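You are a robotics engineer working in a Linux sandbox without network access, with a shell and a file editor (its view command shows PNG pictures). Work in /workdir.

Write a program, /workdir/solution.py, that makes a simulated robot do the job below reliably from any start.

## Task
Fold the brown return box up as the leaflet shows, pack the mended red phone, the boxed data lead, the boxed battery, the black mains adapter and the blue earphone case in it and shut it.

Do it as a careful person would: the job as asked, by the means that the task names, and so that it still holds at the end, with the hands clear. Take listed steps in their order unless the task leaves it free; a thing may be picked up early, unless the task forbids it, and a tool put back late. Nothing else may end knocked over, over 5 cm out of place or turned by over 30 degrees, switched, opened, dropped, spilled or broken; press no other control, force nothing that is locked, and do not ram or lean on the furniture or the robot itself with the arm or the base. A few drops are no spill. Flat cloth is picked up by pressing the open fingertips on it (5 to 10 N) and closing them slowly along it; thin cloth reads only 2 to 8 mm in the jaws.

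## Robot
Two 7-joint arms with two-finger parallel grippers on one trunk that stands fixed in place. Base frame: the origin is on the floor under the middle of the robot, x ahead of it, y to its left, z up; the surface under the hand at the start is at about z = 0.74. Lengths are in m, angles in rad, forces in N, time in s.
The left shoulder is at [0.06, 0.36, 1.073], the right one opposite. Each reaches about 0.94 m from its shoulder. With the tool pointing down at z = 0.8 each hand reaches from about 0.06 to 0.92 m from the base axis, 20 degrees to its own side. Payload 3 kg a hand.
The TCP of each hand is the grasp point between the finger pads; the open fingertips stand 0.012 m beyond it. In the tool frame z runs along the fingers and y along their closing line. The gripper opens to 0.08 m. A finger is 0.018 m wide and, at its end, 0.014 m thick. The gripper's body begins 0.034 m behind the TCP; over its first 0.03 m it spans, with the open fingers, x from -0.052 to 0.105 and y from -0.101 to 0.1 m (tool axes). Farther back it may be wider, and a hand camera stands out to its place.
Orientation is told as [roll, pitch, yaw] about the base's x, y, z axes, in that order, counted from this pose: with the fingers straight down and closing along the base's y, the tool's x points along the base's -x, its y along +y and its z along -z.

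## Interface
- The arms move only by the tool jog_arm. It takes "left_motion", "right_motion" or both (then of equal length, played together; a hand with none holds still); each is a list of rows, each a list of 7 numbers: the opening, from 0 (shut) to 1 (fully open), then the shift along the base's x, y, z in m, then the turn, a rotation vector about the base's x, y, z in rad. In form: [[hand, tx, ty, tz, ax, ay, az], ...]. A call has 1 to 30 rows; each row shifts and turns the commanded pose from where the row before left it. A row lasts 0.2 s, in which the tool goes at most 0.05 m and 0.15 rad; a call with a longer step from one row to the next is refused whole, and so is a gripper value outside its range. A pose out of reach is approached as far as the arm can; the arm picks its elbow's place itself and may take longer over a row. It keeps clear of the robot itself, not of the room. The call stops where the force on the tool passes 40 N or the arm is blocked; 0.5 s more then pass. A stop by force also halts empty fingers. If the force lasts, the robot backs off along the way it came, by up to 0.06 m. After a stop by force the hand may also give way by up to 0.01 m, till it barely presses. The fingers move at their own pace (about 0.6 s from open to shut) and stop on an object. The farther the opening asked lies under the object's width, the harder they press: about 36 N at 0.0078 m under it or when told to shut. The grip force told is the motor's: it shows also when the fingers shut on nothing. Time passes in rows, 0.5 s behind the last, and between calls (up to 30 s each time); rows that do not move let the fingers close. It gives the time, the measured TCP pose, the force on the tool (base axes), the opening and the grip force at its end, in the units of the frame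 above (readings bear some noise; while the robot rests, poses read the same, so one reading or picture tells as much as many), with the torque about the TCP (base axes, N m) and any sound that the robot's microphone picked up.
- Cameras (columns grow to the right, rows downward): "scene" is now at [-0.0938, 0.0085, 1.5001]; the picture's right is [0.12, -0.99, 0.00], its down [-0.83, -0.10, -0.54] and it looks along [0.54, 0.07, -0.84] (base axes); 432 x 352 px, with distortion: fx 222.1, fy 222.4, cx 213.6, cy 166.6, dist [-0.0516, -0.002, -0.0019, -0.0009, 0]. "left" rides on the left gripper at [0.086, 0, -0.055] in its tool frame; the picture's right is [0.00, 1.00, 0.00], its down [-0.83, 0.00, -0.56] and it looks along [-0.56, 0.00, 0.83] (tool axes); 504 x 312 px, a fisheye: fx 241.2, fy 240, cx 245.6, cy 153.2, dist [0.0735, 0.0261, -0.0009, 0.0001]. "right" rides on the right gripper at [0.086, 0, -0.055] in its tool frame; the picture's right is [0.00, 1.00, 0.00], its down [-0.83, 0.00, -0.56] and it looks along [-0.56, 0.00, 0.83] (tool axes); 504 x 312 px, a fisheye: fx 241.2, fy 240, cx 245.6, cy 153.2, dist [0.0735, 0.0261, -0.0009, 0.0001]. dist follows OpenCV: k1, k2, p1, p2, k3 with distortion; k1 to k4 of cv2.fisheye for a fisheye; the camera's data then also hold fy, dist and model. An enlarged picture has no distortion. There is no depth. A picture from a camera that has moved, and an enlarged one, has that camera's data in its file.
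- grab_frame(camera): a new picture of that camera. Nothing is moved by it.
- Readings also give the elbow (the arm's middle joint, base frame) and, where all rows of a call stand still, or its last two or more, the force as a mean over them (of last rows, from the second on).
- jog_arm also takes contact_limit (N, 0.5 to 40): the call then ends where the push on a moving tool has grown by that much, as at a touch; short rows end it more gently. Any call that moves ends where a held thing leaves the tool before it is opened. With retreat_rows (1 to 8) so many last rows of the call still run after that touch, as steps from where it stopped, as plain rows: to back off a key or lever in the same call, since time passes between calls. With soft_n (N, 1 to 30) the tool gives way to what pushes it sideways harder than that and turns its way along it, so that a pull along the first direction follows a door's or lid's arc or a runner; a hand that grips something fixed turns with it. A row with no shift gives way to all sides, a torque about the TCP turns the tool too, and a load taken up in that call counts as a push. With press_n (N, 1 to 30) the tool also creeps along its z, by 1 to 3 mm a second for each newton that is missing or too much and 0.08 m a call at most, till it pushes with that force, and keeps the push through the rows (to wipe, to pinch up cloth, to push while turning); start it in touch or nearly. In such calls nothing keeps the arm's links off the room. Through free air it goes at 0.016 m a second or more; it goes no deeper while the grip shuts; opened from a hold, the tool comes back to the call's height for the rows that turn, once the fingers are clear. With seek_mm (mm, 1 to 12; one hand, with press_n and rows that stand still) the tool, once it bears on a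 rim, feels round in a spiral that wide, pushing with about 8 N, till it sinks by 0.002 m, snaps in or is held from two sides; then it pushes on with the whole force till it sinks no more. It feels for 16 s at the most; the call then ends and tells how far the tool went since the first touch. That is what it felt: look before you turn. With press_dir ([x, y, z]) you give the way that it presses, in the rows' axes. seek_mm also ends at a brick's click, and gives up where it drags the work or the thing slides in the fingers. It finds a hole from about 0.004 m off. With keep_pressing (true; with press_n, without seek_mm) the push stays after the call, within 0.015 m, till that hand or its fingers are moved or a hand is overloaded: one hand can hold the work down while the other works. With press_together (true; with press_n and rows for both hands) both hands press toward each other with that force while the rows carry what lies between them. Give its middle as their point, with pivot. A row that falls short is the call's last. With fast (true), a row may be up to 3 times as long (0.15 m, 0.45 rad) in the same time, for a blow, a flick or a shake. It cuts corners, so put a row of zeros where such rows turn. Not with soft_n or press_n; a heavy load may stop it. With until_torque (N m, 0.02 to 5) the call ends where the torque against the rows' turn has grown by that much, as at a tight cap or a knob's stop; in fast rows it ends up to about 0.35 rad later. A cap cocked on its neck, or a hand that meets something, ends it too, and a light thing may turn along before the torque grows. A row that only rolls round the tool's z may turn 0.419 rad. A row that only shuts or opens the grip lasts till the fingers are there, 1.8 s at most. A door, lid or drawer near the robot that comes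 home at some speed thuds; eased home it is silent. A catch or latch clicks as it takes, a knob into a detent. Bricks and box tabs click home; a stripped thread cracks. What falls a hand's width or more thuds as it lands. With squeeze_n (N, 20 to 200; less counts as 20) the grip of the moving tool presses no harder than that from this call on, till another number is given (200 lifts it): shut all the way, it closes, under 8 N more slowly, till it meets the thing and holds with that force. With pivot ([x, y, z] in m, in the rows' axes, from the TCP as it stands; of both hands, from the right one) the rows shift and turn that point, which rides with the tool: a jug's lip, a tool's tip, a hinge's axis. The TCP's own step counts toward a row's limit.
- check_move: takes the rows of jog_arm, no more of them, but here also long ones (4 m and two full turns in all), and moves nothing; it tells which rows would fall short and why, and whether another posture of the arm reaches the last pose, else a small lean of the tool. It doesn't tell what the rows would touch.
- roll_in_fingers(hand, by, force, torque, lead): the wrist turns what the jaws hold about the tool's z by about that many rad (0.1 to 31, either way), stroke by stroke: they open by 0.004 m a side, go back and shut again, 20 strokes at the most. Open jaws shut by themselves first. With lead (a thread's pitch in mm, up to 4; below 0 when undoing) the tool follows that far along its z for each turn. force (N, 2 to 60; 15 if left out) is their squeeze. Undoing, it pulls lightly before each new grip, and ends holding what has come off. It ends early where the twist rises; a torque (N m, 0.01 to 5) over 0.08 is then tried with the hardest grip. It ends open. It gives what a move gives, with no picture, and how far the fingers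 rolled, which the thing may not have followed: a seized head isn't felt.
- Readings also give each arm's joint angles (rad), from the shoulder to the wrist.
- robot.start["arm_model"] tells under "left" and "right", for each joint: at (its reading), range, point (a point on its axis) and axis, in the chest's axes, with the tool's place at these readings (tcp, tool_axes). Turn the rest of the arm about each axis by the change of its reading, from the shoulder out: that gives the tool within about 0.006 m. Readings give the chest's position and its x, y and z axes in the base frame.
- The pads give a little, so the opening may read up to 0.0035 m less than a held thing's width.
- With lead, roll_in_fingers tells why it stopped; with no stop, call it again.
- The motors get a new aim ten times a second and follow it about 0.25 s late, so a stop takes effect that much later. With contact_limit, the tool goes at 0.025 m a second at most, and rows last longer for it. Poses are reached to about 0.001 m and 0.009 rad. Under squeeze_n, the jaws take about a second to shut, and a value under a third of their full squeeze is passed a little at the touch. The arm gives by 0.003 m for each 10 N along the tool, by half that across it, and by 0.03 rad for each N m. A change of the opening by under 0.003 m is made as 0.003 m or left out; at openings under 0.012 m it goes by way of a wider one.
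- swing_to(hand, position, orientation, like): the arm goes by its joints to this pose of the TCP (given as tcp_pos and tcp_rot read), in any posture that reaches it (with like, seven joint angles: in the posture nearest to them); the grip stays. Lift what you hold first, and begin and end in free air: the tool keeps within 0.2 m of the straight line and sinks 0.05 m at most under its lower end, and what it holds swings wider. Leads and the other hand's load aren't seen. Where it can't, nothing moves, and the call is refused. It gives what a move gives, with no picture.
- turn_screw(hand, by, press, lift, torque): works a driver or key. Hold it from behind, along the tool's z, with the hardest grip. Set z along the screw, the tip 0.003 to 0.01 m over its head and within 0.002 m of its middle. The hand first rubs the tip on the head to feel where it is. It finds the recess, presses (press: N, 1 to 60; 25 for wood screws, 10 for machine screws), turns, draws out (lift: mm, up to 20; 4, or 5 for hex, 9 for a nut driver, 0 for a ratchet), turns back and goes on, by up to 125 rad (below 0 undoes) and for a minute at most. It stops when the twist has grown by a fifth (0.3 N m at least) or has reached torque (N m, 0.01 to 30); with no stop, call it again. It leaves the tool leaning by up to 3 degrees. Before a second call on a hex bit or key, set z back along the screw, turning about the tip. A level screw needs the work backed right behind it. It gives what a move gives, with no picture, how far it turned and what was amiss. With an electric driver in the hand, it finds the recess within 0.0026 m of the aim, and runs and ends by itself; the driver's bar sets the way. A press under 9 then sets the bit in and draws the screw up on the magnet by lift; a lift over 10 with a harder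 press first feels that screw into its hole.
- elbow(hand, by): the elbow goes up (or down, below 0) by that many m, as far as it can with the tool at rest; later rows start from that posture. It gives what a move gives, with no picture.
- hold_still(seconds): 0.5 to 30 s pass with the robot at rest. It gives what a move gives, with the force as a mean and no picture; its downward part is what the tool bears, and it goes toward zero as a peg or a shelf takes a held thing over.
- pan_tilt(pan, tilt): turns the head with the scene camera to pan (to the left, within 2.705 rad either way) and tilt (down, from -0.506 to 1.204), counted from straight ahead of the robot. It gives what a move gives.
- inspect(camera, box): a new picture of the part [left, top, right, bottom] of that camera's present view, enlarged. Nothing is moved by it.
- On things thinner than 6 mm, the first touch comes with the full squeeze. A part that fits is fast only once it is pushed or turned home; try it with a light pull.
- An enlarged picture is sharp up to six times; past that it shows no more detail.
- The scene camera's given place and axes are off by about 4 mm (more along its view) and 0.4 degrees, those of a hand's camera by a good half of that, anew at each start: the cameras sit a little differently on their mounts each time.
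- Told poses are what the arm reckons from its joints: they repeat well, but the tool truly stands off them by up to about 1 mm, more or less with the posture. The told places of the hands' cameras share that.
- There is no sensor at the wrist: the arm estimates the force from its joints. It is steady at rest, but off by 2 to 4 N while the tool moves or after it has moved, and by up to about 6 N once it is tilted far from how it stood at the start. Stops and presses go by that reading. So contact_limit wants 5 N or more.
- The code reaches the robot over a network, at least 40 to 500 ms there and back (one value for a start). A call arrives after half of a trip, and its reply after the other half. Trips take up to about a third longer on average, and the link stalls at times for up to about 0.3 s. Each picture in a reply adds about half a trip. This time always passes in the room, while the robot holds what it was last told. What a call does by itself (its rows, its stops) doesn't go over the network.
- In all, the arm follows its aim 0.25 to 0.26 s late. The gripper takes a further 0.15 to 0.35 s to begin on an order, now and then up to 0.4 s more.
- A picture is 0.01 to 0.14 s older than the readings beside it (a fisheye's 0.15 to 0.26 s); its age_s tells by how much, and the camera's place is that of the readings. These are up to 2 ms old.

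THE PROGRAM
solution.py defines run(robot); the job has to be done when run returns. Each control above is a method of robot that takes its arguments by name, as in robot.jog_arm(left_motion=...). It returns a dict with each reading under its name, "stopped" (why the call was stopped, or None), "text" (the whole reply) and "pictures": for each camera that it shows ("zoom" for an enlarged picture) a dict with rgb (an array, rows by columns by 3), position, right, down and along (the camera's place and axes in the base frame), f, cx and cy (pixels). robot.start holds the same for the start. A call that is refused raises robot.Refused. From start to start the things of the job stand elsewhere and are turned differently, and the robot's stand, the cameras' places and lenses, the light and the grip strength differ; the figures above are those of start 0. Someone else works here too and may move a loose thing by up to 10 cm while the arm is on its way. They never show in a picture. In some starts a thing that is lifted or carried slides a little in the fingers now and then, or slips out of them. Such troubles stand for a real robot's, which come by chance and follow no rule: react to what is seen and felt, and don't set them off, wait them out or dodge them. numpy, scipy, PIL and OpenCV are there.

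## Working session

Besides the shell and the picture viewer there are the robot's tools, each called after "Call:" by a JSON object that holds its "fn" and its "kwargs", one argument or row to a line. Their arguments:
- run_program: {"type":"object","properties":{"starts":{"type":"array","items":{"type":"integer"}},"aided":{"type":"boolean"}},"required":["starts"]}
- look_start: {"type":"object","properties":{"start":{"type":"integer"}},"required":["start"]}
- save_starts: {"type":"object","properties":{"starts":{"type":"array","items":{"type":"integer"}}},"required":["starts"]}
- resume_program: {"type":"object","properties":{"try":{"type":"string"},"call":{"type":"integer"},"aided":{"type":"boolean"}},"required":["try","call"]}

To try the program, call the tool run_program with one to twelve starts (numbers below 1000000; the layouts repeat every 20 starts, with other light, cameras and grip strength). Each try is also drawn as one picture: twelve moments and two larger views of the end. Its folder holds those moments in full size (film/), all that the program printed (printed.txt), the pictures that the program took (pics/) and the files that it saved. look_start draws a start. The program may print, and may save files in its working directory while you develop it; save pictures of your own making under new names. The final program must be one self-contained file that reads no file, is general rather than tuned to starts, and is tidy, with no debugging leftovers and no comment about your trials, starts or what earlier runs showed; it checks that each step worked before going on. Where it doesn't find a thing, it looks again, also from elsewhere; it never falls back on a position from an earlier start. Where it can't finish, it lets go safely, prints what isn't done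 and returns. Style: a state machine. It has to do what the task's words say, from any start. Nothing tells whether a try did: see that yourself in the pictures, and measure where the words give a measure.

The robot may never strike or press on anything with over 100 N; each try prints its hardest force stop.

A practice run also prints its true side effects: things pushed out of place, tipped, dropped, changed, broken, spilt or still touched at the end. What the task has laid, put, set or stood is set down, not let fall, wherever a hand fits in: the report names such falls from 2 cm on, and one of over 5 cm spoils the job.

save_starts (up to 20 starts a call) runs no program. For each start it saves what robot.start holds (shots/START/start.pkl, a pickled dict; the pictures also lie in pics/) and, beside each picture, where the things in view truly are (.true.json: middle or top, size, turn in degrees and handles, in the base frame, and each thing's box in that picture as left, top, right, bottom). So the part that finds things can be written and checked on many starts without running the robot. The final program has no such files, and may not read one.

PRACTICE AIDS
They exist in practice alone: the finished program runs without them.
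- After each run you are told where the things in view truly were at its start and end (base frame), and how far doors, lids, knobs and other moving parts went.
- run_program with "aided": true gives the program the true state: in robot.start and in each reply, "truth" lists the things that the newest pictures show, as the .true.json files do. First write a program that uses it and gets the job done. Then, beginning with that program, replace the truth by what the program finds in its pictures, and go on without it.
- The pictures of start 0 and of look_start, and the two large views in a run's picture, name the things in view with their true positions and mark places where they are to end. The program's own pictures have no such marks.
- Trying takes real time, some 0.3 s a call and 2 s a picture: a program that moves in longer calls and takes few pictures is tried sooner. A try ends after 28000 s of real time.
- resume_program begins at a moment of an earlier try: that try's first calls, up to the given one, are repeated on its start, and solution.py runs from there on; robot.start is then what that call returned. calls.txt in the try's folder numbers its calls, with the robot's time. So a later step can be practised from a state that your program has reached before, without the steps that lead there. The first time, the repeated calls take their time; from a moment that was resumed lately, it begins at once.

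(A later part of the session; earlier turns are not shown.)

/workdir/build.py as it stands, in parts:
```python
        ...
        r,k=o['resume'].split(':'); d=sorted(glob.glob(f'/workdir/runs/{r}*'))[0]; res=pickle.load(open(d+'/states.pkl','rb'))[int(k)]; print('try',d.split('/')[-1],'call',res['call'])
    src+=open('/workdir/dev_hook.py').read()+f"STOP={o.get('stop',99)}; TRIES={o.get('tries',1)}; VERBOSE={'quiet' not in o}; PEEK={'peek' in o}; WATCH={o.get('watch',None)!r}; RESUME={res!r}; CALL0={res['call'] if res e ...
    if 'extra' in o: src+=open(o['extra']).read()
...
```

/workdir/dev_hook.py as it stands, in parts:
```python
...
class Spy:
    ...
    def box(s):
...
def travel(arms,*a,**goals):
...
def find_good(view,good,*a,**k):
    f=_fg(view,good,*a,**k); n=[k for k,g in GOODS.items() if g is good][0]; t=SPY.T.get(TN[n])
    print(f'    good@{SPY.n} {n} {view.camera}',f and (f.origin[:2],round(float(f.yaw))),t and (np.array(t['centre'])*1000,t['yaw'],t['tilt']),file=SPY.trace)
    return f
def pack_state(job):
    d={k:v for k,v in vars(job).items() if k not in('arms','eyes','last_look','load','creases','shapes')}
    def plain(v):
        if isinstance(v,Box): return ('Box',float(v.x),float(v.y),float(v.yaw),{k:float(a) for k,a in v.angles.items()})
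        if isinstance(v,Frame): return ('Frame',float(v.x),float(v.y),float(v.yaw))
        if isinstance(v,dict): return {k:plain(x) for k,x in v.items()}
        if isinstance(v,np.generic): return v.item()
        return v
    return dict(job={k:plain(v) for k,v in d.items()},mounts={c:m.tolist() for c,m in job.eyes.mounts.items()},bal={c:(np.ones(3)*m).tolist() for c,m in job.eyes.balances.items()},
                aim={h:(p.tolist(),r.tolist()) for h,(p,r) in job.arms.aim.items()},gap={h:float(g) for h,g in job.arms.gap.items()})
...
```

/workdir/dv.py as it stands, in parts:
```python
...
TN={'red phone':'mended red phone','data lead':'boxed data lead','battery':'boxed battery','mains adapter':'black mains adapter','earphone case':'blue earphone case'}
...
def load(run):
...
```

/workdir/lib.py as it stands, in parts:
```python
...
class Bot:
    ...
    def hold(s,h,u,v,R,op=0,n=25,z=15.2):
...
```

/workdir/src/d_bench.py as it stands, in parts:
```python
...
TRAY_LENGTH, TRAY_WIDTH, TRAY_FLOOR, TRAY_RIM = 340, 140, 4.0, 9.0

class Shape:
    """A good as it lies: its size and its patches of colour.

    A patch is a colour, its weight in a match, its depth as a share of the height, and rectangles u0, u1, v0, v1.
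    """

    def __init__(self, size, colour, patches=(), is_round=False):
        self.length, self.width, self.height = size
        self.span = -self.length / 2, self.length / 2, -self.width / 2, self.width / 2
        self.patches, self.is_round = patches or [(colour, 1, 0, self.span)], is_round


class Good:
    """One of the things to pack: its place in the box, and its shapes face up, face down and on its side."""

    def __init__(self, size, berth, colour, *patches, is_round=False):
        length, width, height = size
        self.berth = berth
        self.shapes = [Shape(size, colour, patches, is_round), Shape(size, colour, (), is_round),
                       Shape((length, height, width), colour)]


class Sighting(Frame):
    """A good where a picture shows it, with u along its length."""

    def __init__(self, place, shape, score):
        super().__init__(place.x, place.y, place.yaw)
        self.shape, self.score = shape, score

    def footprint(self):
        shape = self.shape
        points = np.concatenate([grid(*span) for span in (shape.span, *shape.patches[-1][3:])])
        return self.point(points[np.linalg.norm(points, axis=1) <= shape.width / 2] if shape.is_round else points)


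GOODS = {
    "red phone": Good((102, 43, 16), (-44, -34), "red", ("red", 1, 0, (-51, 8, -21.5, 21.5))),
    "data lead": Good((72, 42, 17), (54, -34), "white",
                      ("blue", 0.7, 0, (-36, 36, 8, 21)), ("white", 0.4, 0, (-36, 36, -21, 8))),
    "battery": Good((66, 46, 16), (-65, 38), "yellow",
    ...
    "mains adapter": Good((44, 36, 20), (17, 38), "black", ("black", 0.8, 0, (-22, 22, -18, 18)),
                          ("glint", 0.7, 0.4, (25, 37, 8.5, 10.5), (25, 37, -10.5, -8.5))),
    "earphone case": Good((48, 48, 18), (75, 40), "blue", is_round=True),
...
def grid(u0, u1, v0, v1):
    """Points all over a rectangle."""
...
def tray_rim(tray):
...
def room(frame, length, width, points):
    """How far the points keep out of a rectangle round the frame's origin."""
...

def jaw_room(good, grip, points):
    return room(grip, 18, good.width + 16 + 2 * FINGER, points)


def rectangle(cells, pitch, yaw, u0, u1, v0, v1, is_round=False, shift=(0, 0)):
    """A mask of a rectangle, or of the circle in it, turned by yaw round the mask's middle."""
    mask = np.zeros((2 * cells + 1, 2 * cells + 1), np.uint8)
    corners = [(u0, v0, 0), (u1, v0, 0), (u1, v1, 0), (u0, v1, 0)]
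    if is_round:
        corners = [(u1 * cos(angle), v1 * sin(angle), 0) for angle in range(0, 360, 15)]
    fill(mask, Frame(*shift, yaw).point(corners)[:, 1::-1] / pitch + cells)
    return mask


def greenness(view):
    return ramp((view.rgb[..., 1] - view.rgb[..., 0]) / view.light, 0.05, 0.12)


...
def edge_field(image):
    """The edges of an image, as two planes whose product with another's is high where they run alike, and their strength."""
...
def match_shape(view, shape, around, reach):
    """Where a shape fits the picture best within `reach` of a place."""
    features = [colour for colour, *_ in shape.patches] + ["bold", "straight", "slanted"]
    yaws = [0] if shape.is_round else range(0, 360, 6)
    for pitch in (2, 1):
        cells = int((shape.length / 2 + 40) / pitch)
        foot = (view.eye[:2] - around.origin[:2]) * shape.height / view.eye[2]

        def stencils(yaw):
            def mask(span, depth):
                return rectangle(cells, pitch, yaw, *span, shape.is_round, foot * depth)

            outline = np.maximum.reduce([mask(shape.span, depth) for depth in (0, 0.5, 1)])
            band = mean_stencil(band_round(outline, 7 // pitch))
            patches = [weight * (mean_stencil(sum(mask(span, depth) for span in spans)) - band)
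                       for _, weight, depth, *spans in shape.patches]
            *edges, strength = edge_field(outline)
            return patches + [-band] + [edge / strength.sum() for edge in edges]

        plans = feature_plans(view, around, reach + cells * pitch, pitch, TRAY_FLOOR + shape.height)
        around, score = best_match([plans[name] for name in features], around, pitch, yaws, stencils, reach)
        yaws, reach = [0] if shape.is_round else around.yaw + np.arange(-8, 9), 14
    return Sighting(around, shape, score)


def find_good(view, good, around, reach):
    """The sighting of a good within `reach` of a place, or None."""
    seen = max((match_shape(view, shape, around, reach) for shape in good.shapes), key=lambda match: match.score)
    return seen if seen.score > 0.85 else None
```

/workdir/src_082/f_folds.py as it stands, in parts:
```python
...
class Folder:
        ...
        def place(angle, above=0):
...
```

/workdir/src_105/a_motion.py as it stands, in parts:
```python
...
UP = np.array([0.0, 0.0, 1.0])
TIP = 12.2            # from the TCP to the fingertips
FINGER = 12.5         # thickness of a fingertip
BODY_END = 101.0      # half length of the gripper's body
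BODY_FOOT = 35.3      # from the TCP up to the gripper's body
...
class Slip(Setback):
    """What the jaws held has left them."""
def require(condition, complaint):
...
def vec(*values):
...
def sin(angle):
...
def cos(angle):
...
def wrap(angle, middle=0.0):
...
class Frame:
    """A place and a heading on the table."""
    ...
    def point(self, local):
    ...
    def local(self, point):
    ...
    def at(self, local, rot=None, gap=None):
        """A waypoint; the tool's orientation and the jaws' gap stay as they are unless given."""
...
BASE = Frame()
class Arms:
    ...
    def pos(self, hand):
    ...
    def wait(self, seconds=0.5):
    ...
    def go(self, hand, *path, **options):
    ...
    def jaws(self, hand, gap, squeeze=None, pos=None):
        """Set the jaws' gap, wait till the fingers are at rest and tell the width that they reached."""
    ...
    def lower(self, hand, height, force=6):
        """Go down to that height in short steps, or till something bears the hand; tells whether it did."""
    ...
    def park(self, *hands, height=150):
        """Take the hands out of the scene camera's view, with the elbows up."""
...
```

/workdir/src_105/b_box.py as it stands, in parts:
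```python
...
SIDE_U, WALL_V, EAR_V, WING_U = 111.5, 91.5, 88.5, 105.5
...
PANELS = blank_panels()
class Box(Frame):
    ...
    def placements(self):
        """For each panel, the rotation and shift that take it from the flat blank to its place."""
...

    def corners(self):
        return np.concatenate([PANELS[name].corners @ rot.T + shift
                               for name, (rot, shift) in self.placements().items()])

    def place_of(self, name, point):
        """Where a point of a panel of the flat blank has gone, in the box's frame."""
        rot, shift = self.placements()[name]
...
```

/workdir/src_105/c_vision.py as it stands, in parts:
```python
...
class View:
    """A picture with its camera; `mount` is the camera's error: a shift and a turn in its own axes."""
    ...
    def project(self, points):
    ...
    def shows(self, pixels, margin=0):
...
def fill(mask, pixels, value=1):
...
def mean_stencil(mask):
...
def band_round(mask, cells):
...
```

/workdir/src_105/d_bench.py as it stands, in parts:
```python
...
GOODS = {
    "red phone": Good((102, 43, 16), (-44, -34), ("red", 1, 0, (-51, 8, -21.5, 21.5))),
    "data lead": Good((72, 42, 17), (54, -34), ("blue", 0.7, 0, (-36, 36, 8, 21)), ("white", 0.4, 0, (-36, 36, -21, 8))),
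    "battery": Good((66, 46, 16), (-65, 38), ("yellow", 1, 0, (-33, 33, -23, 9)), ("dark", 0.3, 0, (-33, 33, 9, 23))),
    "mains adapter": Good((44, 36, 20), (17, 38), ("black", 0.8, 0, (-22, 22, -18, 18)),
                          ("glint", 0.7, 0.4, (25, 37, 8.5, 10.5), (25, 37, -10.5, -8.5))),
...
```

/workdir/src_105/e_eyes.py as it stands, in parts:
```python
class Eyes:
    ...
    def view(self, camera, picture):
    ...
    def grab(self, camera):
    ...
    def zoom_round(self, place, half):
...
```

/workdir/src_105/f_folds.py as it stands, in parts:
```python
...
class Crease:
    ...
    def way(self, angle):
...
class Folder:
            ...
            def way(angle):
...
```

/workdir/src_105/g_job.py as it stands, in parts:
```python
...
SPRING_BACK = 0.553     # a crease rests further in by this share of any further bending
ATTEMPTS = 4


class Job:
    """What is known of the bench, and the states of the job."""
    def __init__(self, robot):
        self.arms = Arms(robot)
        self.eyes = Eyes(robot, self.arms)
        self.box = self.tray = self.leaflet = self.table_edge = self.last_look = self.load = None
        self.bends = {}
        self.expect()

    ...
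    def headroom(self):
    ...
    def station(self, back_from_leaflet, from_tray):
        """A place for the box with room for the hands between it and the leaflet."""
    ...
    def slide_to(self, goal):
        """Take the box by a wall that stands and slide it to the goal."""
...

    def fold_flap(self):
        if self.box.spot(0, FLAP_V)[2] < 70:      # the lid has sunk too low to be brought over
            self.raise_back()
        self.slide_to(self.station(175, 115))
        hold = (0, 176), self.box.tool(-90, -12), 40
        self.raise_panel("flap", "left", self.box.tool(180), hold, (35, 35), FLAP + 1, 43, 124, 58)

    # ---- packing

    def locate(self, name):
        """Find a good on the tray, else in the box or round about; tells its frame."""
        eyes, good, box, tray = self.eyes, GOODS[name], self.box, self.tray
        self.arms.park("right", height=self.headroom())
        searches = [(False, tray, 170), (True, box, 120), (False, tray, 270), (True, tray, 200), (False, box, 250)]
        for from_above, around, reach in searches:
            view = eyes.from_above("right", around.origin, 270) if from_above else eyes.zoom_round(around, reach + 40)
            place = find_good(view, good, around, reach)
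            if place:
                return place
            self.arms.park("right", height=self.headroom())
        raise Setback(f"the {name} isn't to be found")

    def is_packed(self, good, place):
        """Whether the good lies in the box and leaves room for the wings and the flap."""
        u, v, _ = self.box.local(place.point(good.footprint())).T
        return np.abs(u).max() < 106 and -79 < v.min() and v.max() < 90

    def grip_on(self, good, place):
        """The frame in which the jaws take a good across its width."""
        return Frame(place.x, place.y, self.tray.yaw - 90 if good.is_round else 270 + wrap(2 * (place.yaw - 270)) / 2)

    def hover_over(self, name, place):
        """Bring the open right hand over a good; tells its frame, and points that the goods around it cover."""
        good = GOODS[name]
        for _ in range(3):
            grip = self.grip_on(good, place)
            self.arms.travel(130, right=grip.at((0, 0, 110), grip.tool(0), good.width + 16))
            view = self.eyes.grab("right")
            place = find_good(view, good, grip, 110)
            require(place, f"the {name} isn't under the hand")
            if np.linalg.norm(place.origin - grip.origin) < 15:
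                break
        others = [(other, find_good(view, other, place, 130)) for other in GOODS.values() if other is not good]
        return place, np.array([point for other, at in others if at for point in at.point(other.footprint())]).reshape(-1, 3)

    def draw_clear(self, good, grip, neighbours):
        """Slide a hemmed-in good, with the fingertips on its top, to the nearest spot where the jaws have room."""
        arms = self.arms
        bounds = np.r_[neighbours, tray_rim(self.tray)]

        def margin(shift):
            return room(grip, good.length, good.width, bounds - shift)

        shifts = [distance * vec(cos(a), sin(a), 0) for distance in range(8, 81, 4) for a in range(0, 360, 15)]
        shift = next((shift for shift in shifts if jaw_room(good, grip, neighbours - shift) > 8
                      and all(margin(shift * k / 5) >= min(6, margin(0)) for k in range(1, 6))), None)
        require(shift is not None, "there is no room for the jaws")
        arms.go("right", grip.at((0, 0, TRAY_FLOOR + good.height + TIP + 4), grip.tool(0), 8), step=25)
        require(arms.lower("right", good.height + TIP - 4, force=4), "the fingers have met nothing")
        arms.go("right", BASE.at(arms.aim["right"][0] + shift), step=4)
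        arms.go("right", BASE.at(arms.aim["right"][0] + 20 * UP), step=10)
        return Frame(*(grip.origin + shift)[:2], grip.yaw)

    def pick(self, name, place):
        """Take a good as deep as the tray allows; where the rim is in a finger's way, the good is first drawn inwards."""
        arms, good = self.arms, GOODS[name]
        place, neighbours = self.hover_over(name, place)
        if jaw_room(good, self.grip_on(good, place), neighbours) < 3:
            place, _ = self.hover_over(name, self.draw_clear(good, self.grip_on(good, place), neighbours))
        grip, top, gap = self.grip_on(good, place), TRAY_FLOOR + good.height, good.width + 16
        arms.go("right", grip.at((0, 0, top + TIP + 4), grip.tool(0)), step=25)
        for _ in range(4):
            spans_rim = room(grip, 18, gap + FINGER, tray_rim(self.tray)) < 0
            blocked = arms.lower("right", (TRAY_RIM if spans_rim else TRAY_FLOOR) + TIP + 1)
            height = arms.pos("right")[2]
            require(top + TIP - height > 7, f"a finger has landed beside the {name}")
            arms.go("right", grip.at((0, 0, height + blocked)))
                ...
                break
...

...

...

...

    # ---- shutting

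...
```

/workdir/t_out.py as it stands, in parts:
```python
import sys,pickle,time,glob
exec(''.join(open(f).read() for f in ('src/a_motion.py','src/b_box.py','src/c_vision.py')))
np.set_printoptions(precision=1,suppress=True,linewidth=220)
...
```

```bash
cd /workdir; cat t_set.py; cat > t_g3.py <<'E'
from dv import *
from multiprocessing import Pool
def job(r):
    cv2.setNumThreads(1)
    L=load(r); st=pickle.load(open(sorted(glob.glob(f'runs/{r}*'))[0]+'/states.pkl','rb')); bal=list(st.values())[-1].get('bal'); out=[]
    for s in L.values():
        if not s.tag.startswith(('pack','check')) or s.view.camera=='left' or 'grey goods tray' not in s.T: continue
        v=View(s.view.camera,s.view.picture,s.mounts[s.view.camera],np.array(bal[s.view.camera]) if bal else 1)
        tray=Frame(*np.array(s.T['grey goods tray']['centre'][:2])*1000)
        if v.camera=='scene' and np.linalg.norm(v.project(tray.origin)-(v.picture['rgb'].shape[1]/2,v.picture['rgb'].shape[0]/2))>60: continue
        for n,g in GOODS.items():
            T=s.T.get(TN[n])
            if T is None or (v.camera=='right' and n not in s.tag and TN[n] not in s.fresh): continue
            t=Frame(*np.array(T['centre'][:2])*1000,T['yaw'])
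            inbox=np.abs(s.box.local(t.origin)[:2]).max()<100
            px=v.project(Sighting(t,g.shapes[0],0).footprint()+UP*20)
            vis=v.shows(px,2).all() and (v.camera=='scene' or px[:,1].max()<0.68*312)
            if v.camera=='scene':
                if not inbox and (not vis or n not in s.tag and r<'104'): continue
                if inbox and 'case' not in s.tag: continue
                ar,re=tray,170; kind='absent' if inbox else 'scene'
            else:
                if not vis or (n not in s.tag and 'check' not in s.tag and r<'104'): continue
                ar,re=Frame(t.x+7,t.y-9),110; kind='box' if inbox else 'hand'
            m=[match_shape(v,sh,ar,re) for sh in g.shapes]
            out.append((kind,n,r,s.n,T['tilt'],[x.score for x in m],[np.linalg.norm(x.origin-t.origin) for x in m],[wrap(2*(x.yaw-t.yaw))/2 for x in m]))
    return out
if __name__=='__main__':
    t0=time.time()
    with Pool(2) as p: R=sum(p.map(job,sys.argv[1:],1),[])
    pickle.dump(R,open('v/R.pkl','wb')); np.set_printoptions(precision=2)
    for kind in ('scene','hand','box','absent'):
        for n in GOODS:
            X=[x for x in R if x[:2]==(kind,n) and x[4]<45]
            if not X: continue
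            S=np.array([x[5] for x in X]); D=np.array([x[6] for x in X])
            if kind=='absent': print(kind,n,len(X),'max false',np.where(D>25,S,0).max(0))
            else: print(kind,n,len(X),'up min',S[:,0].min().round(2),'med',np.median(S,0),'lead over others',(S[:,:1]-S[:,1:]).min(0),'err best',D[np.arange(len(X)),S.argmax(1)].max().round(1))
    for x in R:
        if x[4]>=45: print(*x[:5],*map(np.array,x[5:]))
    print(time.time()-t0)
E
timeout 570 python3 t_g3.py 105 094 099_start2 099_start4 099_start5 099_start11 099_start12 101
```

```text
from dv import *
RUNS=sorted(d.split('/')[1] for d in glob.glob('runs/0[6-9]*/log.pkl')+glob.glob('runs/1*/log.pkl') if d.split('/')[1][:3] in('069','086') or d.split('/')[1]>'089')
def truth(s,n):
    t=s.T.get(TN[n])
    if not t: return None
    f=Frame(*np.array(t['centre'][:2])*1000,t['yaw'])
    if n=='mains adapter': f=Frame(*f.point((-8,0,0))[:2],f.yaw)
    f.z=t['centre'][2]*1000-740; f.tilt=t['tilt']; return f
def cardcol(L):
    out={}
    sv=[s for s in L.values() if s.tag.startswith('find')]
    b=[s.box for s in sv if s.box][0]
    for s in sv:
        s.view.set_mount(sv[-1].mounts[s.view.camera])
        m=cv2.erode(s.view.silhouette(b),np.ones((7,7)))>0
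        if m.sum()>2000: out.setdefault(s.view.camera,[]).append(np.median(s.view.rgb[m],0))
    return out
scene red phone 11 up min 1.45 med [1.54 1.3  0.52] lead over others [0.24 0.72] err best 3.6
scene data lead 11 up min 1.36 med [1.48 1.23 1.01] lead over others [0.13 0.33] err best 4.1
scene battery 8 up min 1.69 med [1.81 1.46 1.02] lead over others [0.23 0.73] err best 3.2
scene mains adapter 11 up min 1.43 med [1.55 1.11 0.91] lead over others [0.36 0.58] err best 9.5
scene earphone case 6 up min 1.33 med [1.37 1.37 0.65] lead over others [0.   0.66] err best 3.6
hand red phone 9 up min 1.12 med [1.4  1.19 0.57] lead over others [0.08 0.5 ] err best 4.5
hand data lead 7 up min 1.3 med [1.61 1.33 0.61] lead over others [0.15 0.34] err best 1.4
hand battery 8 up min 1.56 med [1.67 1.31 0.53] lead over others [0.28 0.49] err best 1.4
hand mains adapter 8 up min 1.25 med [1.34 1.   0.97] lead over others [0.15 0.25] err best 10.0
hand earphone case 6 up min 1.44 med [1.47 1.47 0.92] lead over others [0.  0.5] err best 2.0
box red phone 10 up min 1.26 med [1.42 1.19 0.41] lead over others [0.19 0.86] err best 3.0
box data lead 10 up min 1.49 med [1.55 1.37 0.97] lead over others [0.07 0.4 ] err best 5.1
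box battery 10 up min 1.27 med [1.42 1.2  0.95] lead over others [ 0.17 -0.06] err best 12.4
box mains adapter 10 up min 1.27 med [1.5  1.05 0.91] lead over others [0.33 0.41] err best 11.0
box earphone case 10 up min 1.45 med [1.5  1.5  0.92] lead over others [0.  0.5] err best 3.2
absent red phone 5 max false [0.99 0.   0.54]
absent data lead 5 max false [0.   0.   1.07]
absent battery 5 max false [0.61 0.46 0.51]
absent mains adapter 5 max false [0.65 0.78 0.74]
scene earphone case 105 496 90 [1.34 1.34 0.74] [16.64 16.64 19.24] [-83. -83.   6.]
scene earphone case 105 498 90 [1.34 1.34 0.75] [17.49 17.49 19.24] [-83. -83.   6.]
hand earphone case 105 502 90 [0.95 0.95 0.77] [17. 17.  5.] [-83. -83.  10.]
scene battery 105 529 90 [0.81 0.84 1.11] [15.26 15.26  4.12] [-9. -9. -1.]
scene earphone case 105 529 90 [1.35 1.35 0.75] [16.12 16.12 19.42] [-83. -83.   6.]
scene battery 105 531 90 [0.81 0.84 1.12] [15.26 15.26  4.12] [-9. -9. -1.]
scene earphone case 105 531 90 [1.34 1.34 0.75] [16.12 16.12 19.42] [-83. -83.   6.]
hand battery 105 535 90 [0.87 0.94 1.18] [11.7  10.77  1.41] [-1. -1. -1.]
scene battery 105 551 90 [0.8  0.83 1.15] [12.21 15.81  4.12] [-13.  -9.  -1.]
scene earphone case 105 551 90 [1.36 1.36 0.75] [16.12 16.12 19.42] [-83. -83.   6.]
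202.5260443687439
```

```bash
cd /workdir; python3 - <<'E'
p='src/d_bench.py'; s=open(p).read()
a=s.index('class Shape:'); b=s.index('GOODS = {')
s=s[:a]+'''class Shape:
    """A good as it lies: the corners of its solid, with z down from its top, and its patches of colour.

    A patch is a colour, its weight in a match, and its depth and rectangles u0, u1, v0, v1 unless it covers all.
    """

    def __init__(self, corners, patches, is_round=False):
        self.length, self.width, self.height = np.ptp(corners, axis=0)
        self.corners = corners + UP * self.height / 2
        self.patches, self.is_round = patches, is_round


class Good:
    """One of the things to pack: its place in the box, and its shapes face up, face down and on its side."""

    def __init__(self, size, berth, colour, *face, is_round=False):
        outline = [(cos(a), sin(a)) for a in range(0, 360, 15)] if is_round else [(-1, -1), (1, -1), (1, 1), (-1, 1)]
        corners = np.array([(u, v, z) for u, v in outline for z in (-1, 1)]) * size / 2
        plain = [(colour, 1)]
        self.berth = berth
        self.shapes = [Shape(corners, patches, is_round) for patches in (face, plain) if patches]
        self.shapes.append(Shape(corners[:, [0, 2, 1]], plain))


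class Sighting(Frame):
    """A good where a picture shows it, with u along its length."""

    def __init__(self, place, shape, score):
        super().__init__(place.x, place.y, place.yaw)
        self.shape, self.score = shape, score

    def footprint(self):
        shape = self.shape
        body = -shape.length / 2, shape.length / 2, -shape.width / 2, shape.width / 2
        points = np.concatenate([grid(*span) for span in (body, *shape.patches[-1][3:])])
        return self.point(points[np.linalg.norm(points, axis=1) <= shape.width / 2] if shape.is_round else points)


'''+s[b:]
s=s.replace('("glint", 0.7, 0.4,','("glint", 0.7, 8,')
a=s.index('def rectangle('); b=s.index('def greenness(')
s=s[:a]+'''def hull(cells, pitch, points):
    """A mask of the points' convex hull, with the origin in the mask's middle."""
    mask = np.zeros((2 * cells + 1, 2 * cells + 1), np.uint8)
    fill(mask, cv2.convexHull((points[:, 1::-1] / pitch + cells).astype(np.float32))[:, 0])
    return mask


def rectangle(cells, pitch, yaw, u0, u1, v0, v1, shift=(0, 0)):
    return hull(cells, pitch, Frame(*shift, yaw).point([(u, v, 0) for u in (u0, u1) for v in (v0, v1)]))


'''+s[b:]
a=s.index('        foot = (view.eye[:2]'); b=s.index('            *edges, strength = edge_field(outline)')
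s=s[:a]+'''        slant = (view.eye[:2] - around.origin[:2]) / view.eye[2]      # by how much lower parts seem shifted

        def stencils(yaw):
            outline = hull(cells, pitch, Frame(yaw=yaw).point(shape.corners)[:, :2] + slant * shape.corners[:, 2:])
            band = mean_stencil(band_round(outline, 7 // pitch))

            def patch(depth=0, *spans):
                return sum(rectangle(cells, pitch, yaw, *span, slant * depth) for span in spans) if spans else outline

            patches = [weight * (mean_stencil(patch(*extent)) - band) for _, weight, *extent in shape.patches]
'''+s[b:]
open(p,'w').write(s)
p='t_g3.py'; s=open(p).read()
s=s.replace("inbox=np.abs","if n=='mains adapter': t=Frame(*t.point((-8,0,0))[:2],t.yaw)\n            inbox=np.abs")
open(p,'w').write(s)
E
timeout 570 python3 t_g3.py 105 094 099_start2 099_start4 099_start5 099_start11 099_start12 101
./py <<'E'
import json
from PIL import Image
for n,cam,ar,re in ((563,'zoom',None,170),(567,'right',None,110),(540,'right',None,110)):
    pic=json.load(open(f'runs/102_start27/pics/{n}_{cam}.json')); pic['rgb']=np.array(Image.open(f'runs/102_start27/pics/{n}_{cam}.png').convert('RGB'))
    if n==563: print({k:v for k,v in pic.items() if k!='rgb'})
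    pic.setdefault('f',pic.get('fx'))
    v=View('scene' if cam=='zoom' else cam,pic,np.zeros(6)); c=v.eye+v.axes[:,2]*(v.eye[2]-20)/-v.axes[2,2]
    print(n,[(round(float(m.score),2),m.origin[:2],m.yaw) for m in (match_shape(v,s,Frame(*c[:2]),re) for s in GOODS['mains adapter'].shapes)])
E
```

```text
scene red phone 11 up min 1.45 med [1.54 1.31 0.61] lead over others [0.23 0.55] err best 4.0
scene data lead 11 up min 1.38 med [1.49 1.12 0.96] lead over others [0.25 0.43] err best 4.1
scene battery 8 up min 1.69 med [1.82 1.41 1.11] lead over others [0.3  0.51] err best 3.2
scene mains adapter 11 up min 1.41 med [1.55 1.1  1.05] lead over others [0.36 0.42] err best 3.6
scene earphone case 6 up min 1.31 med [1.36 1.31] lead over others [-0.] err best 13.0
hand red phone 9 up min 1.12 med [1.41 1.14 0.62] lead over others [0.1  0.47] err best 4.1
hand data lead 7 up min 1.3 med [1.61 1.26 0.57] lead over others [0.34 0.54] err best 1.4
hand battery 8 up min 1.57 med [1.67 1.29 0.42] lead over others [0.32 0.74] err best 1.4
hand mains adapter 8 up min 1.24 med [1.34 0.99 0.76] lead over others [0.17 0.35] err best 2.2
hand earphone case 6 up min 1.34 med [1.38 1.1 ] lead over others [0.24] err best 2.0
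box red phone 10 up min 1.26 med [1.42 1.15 0.45] lead over others [0.19 0.85] err best 3.0
box data lead 10 up min 1.49 med [1.55 1.34 0.92] lead over others [0.11 0.41] err best 5.1
box battery 10 up min 1.27 med [1.42 1.18 0.86] lead over others [ 0.21 -0.08] err best 12.2
box mains adapter 10 up min 1.28 med [1.5  0.94 0.93] lead over others [0.37 0.38] err best 4.0
box earphone case 10 up min 1.3 med [1.39 1.14] lead over others [0.18] err best 5.0
absent red phone 5 max false [0.99 0.9  0.56]
absent data lead 5 max false [0. 0. 0.]
absent battery 5 max false [0.62 0.47 0.51]
absent mains adapter 5 max false [0.65 0.69 0.7 ]
scene earphone case 105 496 90 [1.31 1.31] [17.49  3.61] [-83.   1.]
scene earphone case 105 498 90 [1.31 1.3 ] [17.49  3.16] [-83.   5.]
hand earphone case 105 502 90 [0.9 1.3] [21.47  2.24] [-83. -20.]
scene battery 105 529 90 [0.8  0.84 1.34] [15.26 15.26  4.12] [-9. -9.  0.]
scene earphone case 105 529 90 [1.32 1.29] [17.    2.24] [-83.   5.]
scene battery 105 531 90 [0.81 0.84 1.33] [15.26 15.26  4.12] [-9. -9.  0.]
scene earphone case 105 531 90 [1.32 1.29] [17.    2.24] [-83.   5.]
hand battery 105 535 90 [0.88 0.85 1.07] [11.18 12.08  1.41] [ 1.  1. -1.]
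scene battery 105 551 90 [0.8  0.84 1.34] [12.21 16.64  4.12] [-13.  -9.   0.]
scene earphone case 105 551 90 [1.33 1.3 ] [17.    2.24] [-83.   5.]
201.93454766273499
{'position': [-0.0854, 0.006, 1.5107], 'right': [0.0765, -0.9971, 0.0], 'down': [-0.7508, -0.0576, -0.658], 'along': [0.6561, 0.0503, -0.753], 'f': 898.5, 'cx': 26.2, 'cy': 161.8, 'age_s': 0.037}
563 [(1.34, array([ 722.7, -114.9]), np.int64(291)), (1.16, array([ 722.7, -111.9]), np.int64(94)), (1.26, array([ 713.7, -110.9]), np.int64(110))]
567 [(0.73, array([ 718.4, -122.1]), np.int64(123)), (0.74, array([ 714.4, -113.1]), np.int64(115)), (1.01, array([ 705.4, -114.1]), np.int64(112))]
540 [(1.51, array([ 696.7, -109.4]), np.int64(270)), (1.06, array([ 698.7, -110.4]), np.int64(94)), (0.88, array([ 703.7, -110.4]), np.int64(0))]
```

```bash
cd /workdir; python3 - <<'E'
p='src/d_bench.py'; s=open(p).read()
s=s.replace('''def jaw_room(good, grip, points):
    return room(grip, 18, good.width + 16 + 2 * FINGER, points)
''','''def jaw_room(grip, gap, points):
    return room(grip, 18, gap + 2 * FINGER, points)


def body_room(pos, rot, points):
    """How far the points keep from the gripper's body and camera."""
    x, y, z = ((points - pos) @ rot).T
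    return np.maximum.reduce([-35 - x, x - 105, np.abs(y) - BODY_END, z + BODY_FOOT]).min()
''')
s=s.replace('''    seen = max((match_shape(view, shape, around, reach) for shape in good.shapes), key=lambda match: match.score)
''','''    matches = [match_shape(view, shape, around, reach) for shape in good.shapes]
    seen = max(matches, key=lambda match: match.score + 0.1 * (match.shape is good.shapes[0]))
''')
open(p,'w').write(s)

p='src/b_box.py'; s=open(p).read()
s=s.replace('''    def corners(self):
        return np.concatenate([PANELS[name].corners @ rot.T + shift
                               for name, (rot, shift) in self.placements().items()])
''','''    def corners(self):
        return np.concatenate([PANELS[name].corners @ rot.T + shift for name, (rot, shift) in self.placements().items()])

    def edges(self):
        return np.concatenate([PANELS[name].points @ rot.T + shift for name, (rot, shift) in self.placements().items()])
''')
open(p,'w').write(s)

p='src/g_job.py'; s=open(p).read()
s=s.replace('''ATTEMPTS = 4
''','''ATTEMPTS = 4
HOLD = vec(-106, -79), vec(106, 90)      # the part of the base that the wings and the flap leave free
''')
s=s.replace("        self.bends = {}\n","        self.bends, self.packed = {}, {}\n")
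a=s.index('    # ---- packing'); b=s.index('    # ---- shutting')
s=s[:a]+'''    # ---- packing

    def locate(self, name):
        """Look for a good on the tray, then in the box and round about; tells the best sighting, or None."""
        eyes, box, tray = self.eyes, self.box, self.tray
        searches = [(False, tray, 170), (True, box, 120), (False, tray, 270), (True, tray, 200), (False, box, 250)]
        best = None
        for from_above, around, reach in searches:
            self.arms.park("right", height=self.headroom())
            view = eyes.from_above("right", around.origin, 270) if from_above else eyes.zoom_round(around, reach + 40)
            seen = find_good(view, GOODS[name], around, reach)
            if seen and not (best and best.score > seen.score):
                best = seen
            if best and best.score > 1.2:
                break
        return best

    def overhang(self, seen, margin=0):
        """By how much, in u and v, a good reaches out of the hold."""
        points = self.box.local(seen.footprint())[:, :2]
        return np.minimum(points.min(0) - HOLD[0] - margin, 0) + np.maximum(points.max(0) - HOLD[1] + margin, 0)

    def is_packed(self, seen):
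        return seen is not None and not self.overhang(seen).any()

    def grip_on(self, seen):
        """The frame in which the jaws take a good across its width."""
        return Frame(seen.x, seen.y, self.tray.yaw - 90 if seen.shape.is_round else 270 + wrap(2 * (seen.yaw - 270)) / 2)

    def hover_over(self, name, seen):
        """Bring the open right hand over a good; tells how it lies, and points that the goods around it cover."""
        for _ in range(3):
            grip = self.grip_on(seen)
            self.arms.travel(130, right=grip.at((0, 0, 110), grip.tool(0), seen.shape.width + 16))
            view = self.eyes.grab("right")
            seen = find_good(view, GOODS[name], grip, 110)
            require(seen, f"the {name} isn't under the hand")
            if np.linalg.norm(seen.origin - grip.origin) < 15:
                break
        others = [find_good(view, GOODS[other], seen, 130) for other in GOODS.keys() - self.packed.keys() - {name}]
        others = [other for other in others if other and room(seen, seen.shape.length, seen.shape.width, other.origin[None]) > 0]
        return seen, np.array([point for other in others for point in other.footprint()]).reshape(-1, 3)

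    def drag(self, seen, shift):
        """Feel down for a good's top with the fingertips and slide it along under them."""
        arms = self.arms
        require(arms.lower("right", seen.shape.height + TIP - 4, force=4), "the fingers have met nothing")
        arms.go("right", BASE.at(arms.aim["right"][0] + shift), step=4)
        arms.go("right", BASE.at(arms.aim["right"][0] + 20 * UP), step=10)

    def draw_clear(self, seen, neighbours):
        """Slide a hemmed-in good to the nearest spot where the jaws have room; tells whether there is one."""
        grip, shape = self.grip_on(seen), seen.shape
        bounds = np.r_[neighbours, tray_rim(self.tray)]

        def margin(shift):
            return room(grip, shape.length, shape.width, bounds - shift)

        for shift in (distance * vec(cos(a), sin(a), 0) for distance in range(8, 81, 4) for a in range(0, 360, 15)):
            if (jaw_room(grip, shape.width + 16, neighbours - shift) > 6
                    and all(margin(shift * k / 5) >= min(6, margin(0)) for k in range(1, 6))):
                self.arms.go("right", grip.at((0, 0, TRAY_FLOOR + shape.height + TIP + 4), grip.tool(0), 8), step=25)
                self.drag(seen, shift)
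                return True
        return False

    def make_room(self, name, seen):
        """Hover over a good with room for the hand round it; tells what hover_over does, or None if there is no room."""
        for _ in range(3):
            seen, neighbours = self.hover_over(name, seen)
            grip = self.grip_on(seen)
            if body_room(grip.point((0, 0, TIP)), grip.tool(0), self.box.edges()) < 5:
                self.slide_to(self.station(175, 235))
            elif jaw_room(grip, seen.shape.width + 9, neighbours) > 3:
                return seen, neighbours
            elif not self.draw_clear(seen, neighbours):
                break
        return None

    def pick(self, seen, neighbours):
        """Take a good as deep as the tray allows; where the rim is in a finger's way, the good is first drawn inwards."""
        arms, grip, width, top = self.arms, self.grip_on(seen), seen.shape.width, TRAY_FLOOR + seen.shape.height
        gap = width + (16 if jaw_room(grip, width + 16, neighbours) > 3 else 9)
        arms.go("right", (None, grip.tool(0), gap), grip.at((0, 0, top + TIP + 4)), step=25)
        for _ in range(4):
            spans_rim = room(grip, 18, gap + FINGER, tray_rim(self.tray)) < 0
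            blocked = arms.lower("right", max(TRAY_RIM if spans_rim else TRAY_FLOOR, top - 42) + TIP + 1)
            height = arms.pos("right")[2]
            require(top + TIP - height > 7, "a finger has landed on something")
            arms.go("right", grip.at((0, 0, height + blocked)))
            require(abs(arms.jaws("right", 0, squeeze=20) - width) < 5, "it isn't in the jaws")
            self.load = seen.shape
            if height - TIP < max(TRAY_RIM - 2.5, top - 25):
                break
            pull = np.clip(jaw_room(grip, width + 16, neighbours), 10, 20) * np.sign(grip.local(self.tray.origin)[1])
            grip = Frame(*grip.point((0, pull, 0))[:2], grip.yaw)
            arms.go("right", grip.at((0, 0, height + 1)), step=4)
            gap = arms.jaws("right", width + 9)
        require(arms.width("right") < width + 5, "it can't be taken deep enough")
        arms.go("right", grip.at((0, 0, height + 10)), step=5)

    def put_down(self, height):
        """Lower what the right hand holds to that height, or till it rests on something, and let go of it."""
        self.arms.lower("right", height)
        self.arms.jaws("right", self.load.width + 8)
        self.load = None

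    def stow(self, name):
        """Carry the good in the right hand to its berth and set it down; tells how it lies there."""
        arms, box = self.arms, self.box
        u, v = GOODS[name].berth
        berth, azimuth = Frame(*box.point((u, v, 0))[:2], box.yaw), 0 if u < 0 else 180
        in_the_way = [other.shape.height for other in self.packed.values()
                      if room(berth, self.load.length, self.load.width + 2 * FINGER, other.footprint()) < 0]
        arms.go("right", BASE.at((*arms.aim["right"][0][:2], 95)), box.at((u, v, 95), box.tool(azimuth, 0, 9 * np.sign(u * -v))),
                box.at((u, v, 38 + max(in_the_way, default=0))), step=30)
        self.put_down(22)
        arms.go("right", box.at((u, v, 120), box.tool(azimuth)), step=20)
        return find_good(self.eyes.grab("right"), GOODS[name], berth, 40)

    def nudge_in(self, name, seen):
        """Slide a good that has landed by a wall of the box into the hold; tells how it lies then."""
        box = self.box
        u, v, _ = box.local(seen.origin)
        spot = box.point((np.clip(u, -88, 88), max(v, -53), seen.shape.height + TIP))
        tools = [box.tool(0 if u < 0 else 180, lean, roll) for lean in (0, -8, 8) for roll in (0, -8, 8)]
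        tool = max(tools, key=lambda rot: min(4, body_room(spot, rot, box.edges())))
        self.arms.travel(130, right=BASE.at((*spot[:2], 85), tool, 0))
        self.drag(seen, box.axes @ vec(*-self.overhang(seen, 6), 0))
        return find_good(self.eyes.from_above("right", box.origin, 270), GOODS[name], box, 110)

    def pack(self, name):
        """Put a good into the box; one that is hemmed in waits till the check, when its neighbours have gone."""
        seen = self.locate(name)
        if not seen:
            return require(name in self.packed, f"the {name} isn't to be found")      # a packed good may be covered
        self.packed.pop(name, None)
        if room(self.box, 2 * SIDE_U, 2 * WALL_V, seen.origin[None]) > 0:
            within_reach = self.make_room(name, seen)
            if not within_reach:
                return
            self.pick(*within_reach)
            seen = self.stow(name)
        if seen and not self.is_packed(seen):
            seen = self.nudge_in(name, seen)
        require(self.is_packed(seen), f"the {name} isn't in its place in the box")
        self.packed[name] = seen

    def check_contents(self):
        """Look into the box, pack whatever isn't lying there, and bring the box back if it had to make way."""
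        view = self.eyes.from_above("right", self.box.origin, 270)
        for name, good in GOODS.items():
            if name not in self.packed or not self.is_packed(find_good(view, good, self.box, 110)):
                self.pack(name)
        require(len(self.packed) == len(GOODS), "there is no room for the jaws round a good")
        self.slide_to(self.station(175, 115))

'''+s[b:]
open(p,'w').write(s)

p='dev_hook.py'; s=open(p).read()
s=s.replace("f and (f.origin[:2],round(float(f.yaw)))","f and (f.origin[:2],round(float(f.yaw)),good.shapes.index(f.shape),round(float(f.score),2))")
s=s.replace("'last_look','load',","'last_look','load','packed',")
open(p,'w').write(s)
E
python3 - <<'E'
import pickle
S=pickle.load(open('/workdir/runs/105_start0/states.pkl','rb')); print(S.keys())
S[12]=dict(S[13],state=12); pickle.dump(S,open('/workdir/runs/105_start0/states.pkl','wb'))
E
./build.py dev tries=4 resume=105:12
```

```text
dict_keys([12, 13])
try 105_start0 call 551
```

Call:
{"fn": "resume_program", "kwargs": {
  "try": "105_start0",
  "call": 551,
  "aided": true
}}

```text
start 0: the program ran to its end; ended at 1419 s after 291 calls; force stops 1, the hardest at 69 N; side effects: none; picture: runs/106_start0/film.png
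truly, at the start (base frame, m): brown return box middle [0.434, 0.16, 0.741], turned 3.0 degrees; mended red phone middle [0.329, -0.192, 0.752], turned -90.0 degrees; brown return box inside top [0.434, 0.162, 0.743], turned 3.0 degrees; boxed data lead middle [0.404, -0.174, 0.752], turned -90.0 degrees; boxed battery middle [0.478, -0.212, 0.752], turned -90.0 degrees; black mains adapter middle [0.549, -0.168, 0.754], turned -90.0 degrees; blue earphone case middle [0.599, -0.23, 0.753], turned -90.0 degrees; box leaflet middle [0.789, 0.08, 0.873], turned -89.0 degrees; grey goods tray middle [0.461, -0.192, 0.744], turned -90.0 degrees; white charging lead middle [0.567, -0.31, 0.742]; brown return box right side middle [0.576, 0.167, 0.741], turned to 0.0 degrees (shut 90.0, open 0.0); black charging lead middle [0.567, -0.434, 0.742]; brown return box right front ear middle [0.581, 0.049, 0.741], turned to -0.0 degrees (shut 90.0, open 0.0); small flat plug middle [0.666, -0.284, 0.744], turned -90.0 degrees; wide plug middle [0.667, -0.336, 0.744], turned -90.0 degrees; brown return box right back ear middle [0.57, 0.284, 0.741], turned to 0.0 degrees (shut 90.0, open 0.0)
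truly, at the end (base frame, m): brown return box middle [0.515, -0.016, 0.741], turned 0.0 degrees; mended red phone middle [0.473, -0.052, 0.751], turned 0.0 degrees; brown return box inside top [0.515, -0.014, 0.743], turned 0.0 degrees; boxed data lead middle [0.569, -0.051, 0.751], turned -179.0 degrees; boxed battery middle [0.45, 0.024, 0.766], turned 0.0 degrees; blue earphone case middle [0.588, 0.029, 0.767], turned -179.0 degrees; black charging lead middle [0.567, -0.434, 0.742]; white charging lead middle [0.568, -0.558, 0.742]; white charging lead middle [0.567, -0.31, 0.742]; wide plug middle [0.667, -0.46, 0.744], turned -90.0 degrees; round pin plug middle [0.67, -0.408, 0.744], turned -90.0 degrees; small flat plug middle [0.666, -0.532, 0.744], turned -90.0 degrees; wide plug middle [0.667, -0.336, 0.744], turned -90.0 degrees; grey goods tray middle [0.461, -0.187, 0.744], turned -89.0 degrees; wide plug middle [0.667, -0.584, 0.744], turned -90.0 degrees; small flat plug middle [0.666, -0.284, 0.744], turned -90.0 degrees
truly, parts that move: brown return box right side turns from 90 (shut) to 0 (open) degrees: 0 at the start, 0 to 89.2 on the way, 89.2 at the end; brown return box right front ear turns from 90 (shut) to 0 (open) degrees: -0 at the start, -0 to 89.6 on the way, 89.6 at the end; brown return box right back ear turns from 90 (shut) to 0 (open) degrees: 0 at the start, 0 to 93.7 on the way, 89.7 at the end; brown return box lid flap turns from 90 (shut) to 0 (open) degrees: 65.9 at the start, 65.8 to 105.3 on the way, 88 at the end; brown return box wall top turns from 90 (shut) to 0 (open) degrees: 82 at the start, 81.9 to 82.7 on the way, 82.3 at the end; brown return box front wall turns from 90 (shut) to 0 (open) degrees: 89.6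 at the start, 89.6 to 89.7 on the way, 89.6 at the end; brown return box inner wall turns from 90 (shut) to 0 (open) degrees: 97.3 at the start, 96.9 to 98.1 on the way, 96.9 at the end; brown return box left side turns from 90 (shut) to 0 (open) degrees: 91.2 at the start, 91.2 to 91.2 on the way, 91.2 at the end
  look@555 (516,-15,-0.2) err 0.8 -1.2 -0.2 q=0.79
12 pack the red phone @555
13 pack the data lead @592
14 pack the battery @624
15 pack the mains adapter @665
  look@681 (516,105,-0.4) err -0.2 -1.2 -0.4 q=0.90 l=7/5 lw=86/91
16 pack the earphone case @712
!! 16 pack the earphone case @775: the earphone case isn't in its place in the box
  look@780 (516,105,-0.4) err -0.2 -1.1 -0.4 q=0.91 l=8/5 lw=86/91
17 check the contents @804
  look@817 (515,-14,0.2) err 0.2 -1.5 0.2 q=0.80
18 shut the lid @817
  look@819 (515,-14,0.3) err 0.1 -1.5 0.3 q=0.79
  look@842 (515,-17,0.6) err 0.2 -1.0 0.6 q=0.86
end state 19/19 calls 842 clock 1418.7 real 546
```

```bash
cd /workdir; grep -n "good@" runs/106_start0/trace.txt | awk -F'@' '{print $2}' | sed 's/array//g; s/np.float64//g' | cut -c1-150 | tail -22; ./py <<E
L=load('106')
ks=[n for n,s in L.items() if s.view.camera=='right' and n>712]; print(ks)
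ims=[L[n].view.picture['rgb'][...,::-1] for n in ks[:6]]
while len(ims)<6: ims.append(ims[0]*0)
cv2.imwrite('v/m.png',np.vstack([np.hstack(ims[i:i+3]) for i in (0,3)]))
E
```

```text
630 mains adapter right (([ 546.4, -153.4]), 273, 0, 1.32) (([ 548., -162.,  754.]), -89.0, 0)
630 earphone case right (([ 617.4, -216.4]), 0, 0, 0.93) (([ 602., -226.,  768.]), -97.0, 90)
665 battery right (([449.9,  26. ]), 0, 2, 1.13) (([451.,  25., 766.]), -1.0, 90)
667 mains adapter scene (([ 546.4, -154.4]), 272, 0, 1.54) (([ 548., -162.,  754.]), -89.0, 0)
671 mains adapter right (([ 549.4, -149.4]), 267, 0, 1.34) (([ 548., -162.,  754.]), -89.0, 0)
671 earphone case right None (([ 602., -226.,  768.]), -97.0, 90)
685 mains adapter right (([ 548.4, -150.4]), 270, 0, 1.47) (([ 548., -162.,  754.]), -89.0, 0)
685 earphone case right None (([ 602., -226.,  768.]), -97.0, 90)
712 mains adapter right (([532.1, 143.7]), 180, 0, 1.31) (([522., 144., 753.]), 180.0, 0)
714 earphone case scene (([ 617.4, -233.4]), 0, 0, 1.31) (([ 602., -226.,  768.]), -97.0, 90)
718 earphone case right (([ 601.4, -229.4]), 91, 1, 1.29) (([ 602., -226.,  768.]), -97.0, 90)
722 earphone case right (([ 601.4, -229.4]), 89, 1, 1.23) (([ 602., -226.,  768.]), -97.0, 90)
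757 earphone case right (([598.1, 147.3]), -1, 1, 1.32) (([596., 147., 767.]), 180.0, 90)
775 earphone case right (([600.8, 149.8]), 8, 1, 1.27) (([600., 147., 767.]), 180.0, 90)
782 earphone case scene None (([600., 147., 767.]), 180.0, 90)
786 earphone case right (([600.8, 148.9]), 8, 1, 1.26) (([600., 147., 767.]), 180.0, 90)
804 earphone case right (([590.8, 148.9]), 8, 1, 1.3) (([590., 147., 767.]), 180.0, 90)
807 red phone right (([472.8,  69.9]), -1, 0, 1.28) (([474.,  70., 751.]), -1.0, 0)
807 data lead right (([570.8,  69.9]), 179, 0, 1.6) (([569.,  70., 751.]), 180.0, 0)
807 battery right (([448.8, 146.9]), 179, 2, 1.23) (([452., 146., 766.]), 0.0, 90)
807 mains adapter right (([530.8, 142.9]), 180, 0, 1.41) (([522., 144., 753.]), 180.0, 0)
807 earphone case right (([590.8, 149.9]), 7, 1, 1.26) (([590., 147., 767.]), 180.0, 90)
[718, 722, 757, 775, 786, 804, 807]
```

View /workdir/v/m.png

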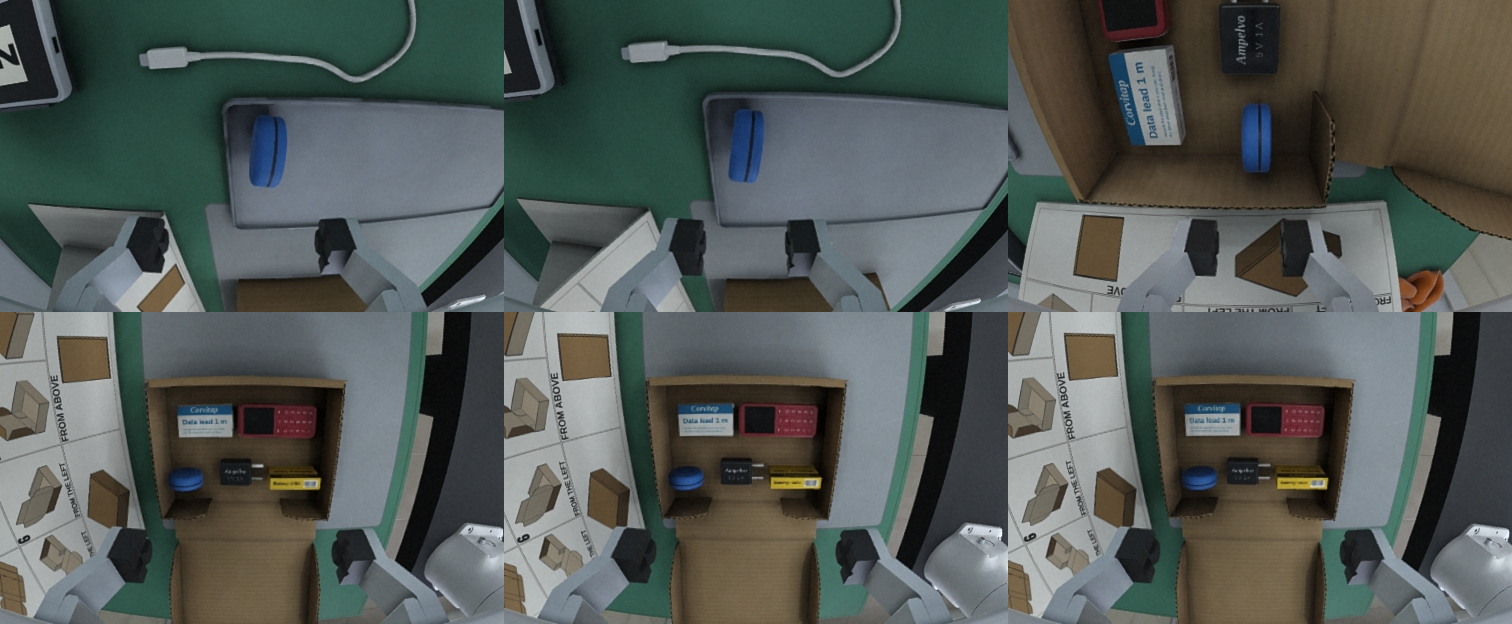

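```bash
cd /workdir; cat > x6.py <<'E'
_stow=Job.stow; DONE=set()
def stow(job,name):
    if name in DONE or name not in SHARES: return _stow(job,name)
    DONE.add(name); arms,box=job.arms,job.box; u,v=GOODS[name].berth; f=SHARES[name]
    p0=vec(*arms.aim['right'][0][:2],95); r0=arms.aim['right'][1]; p1,r1,_=box.at((u,v,95),box.tool(0 if u<0 else 180,0,9*np.sign(u*-v)))
    r=Rotation.from_rotvec(f*Rotation.from_matrix(r1@r0.T).as_rotvec()).as_matrix()@r0
    arms.go('right',BASE.at(p0),BASE.at(p0+f*(p1-p0),r),step=30)
    arms.jaws('right',job.load.width+14); arms.wait(1)
    job.eyes.grab('right'); job.eyes.zoom_round(box,200); t=SPY.T[TN[name]]; print('  let go',name,'at',box.local(p0+f*(p1-p0))[:2],'->',box.local(np.array(t['centre'])*1000-UP*740),t['yaw'],t['tilt'])
    raise Slip('staged')
Job.stow=stow
E
cat > drop.sh <<'E'
#!/bin/bash
# drop.sh RUN shares...
r=$1; shift
{ cat x6.py; echo "SHARES={n:f for n,f in zip(GOODS,[$(echo $@ | tr ' ' ',')]) if f}"; } > x6b.py
./build.py dev tries=4 resume=$r:12 extra=x6b.py quiet
E
chmod +x drop.sh; ./drop.sh 094 0.75 0.45 0.55 0.3 0.5
```

```text
try 094_start0 call 452
```

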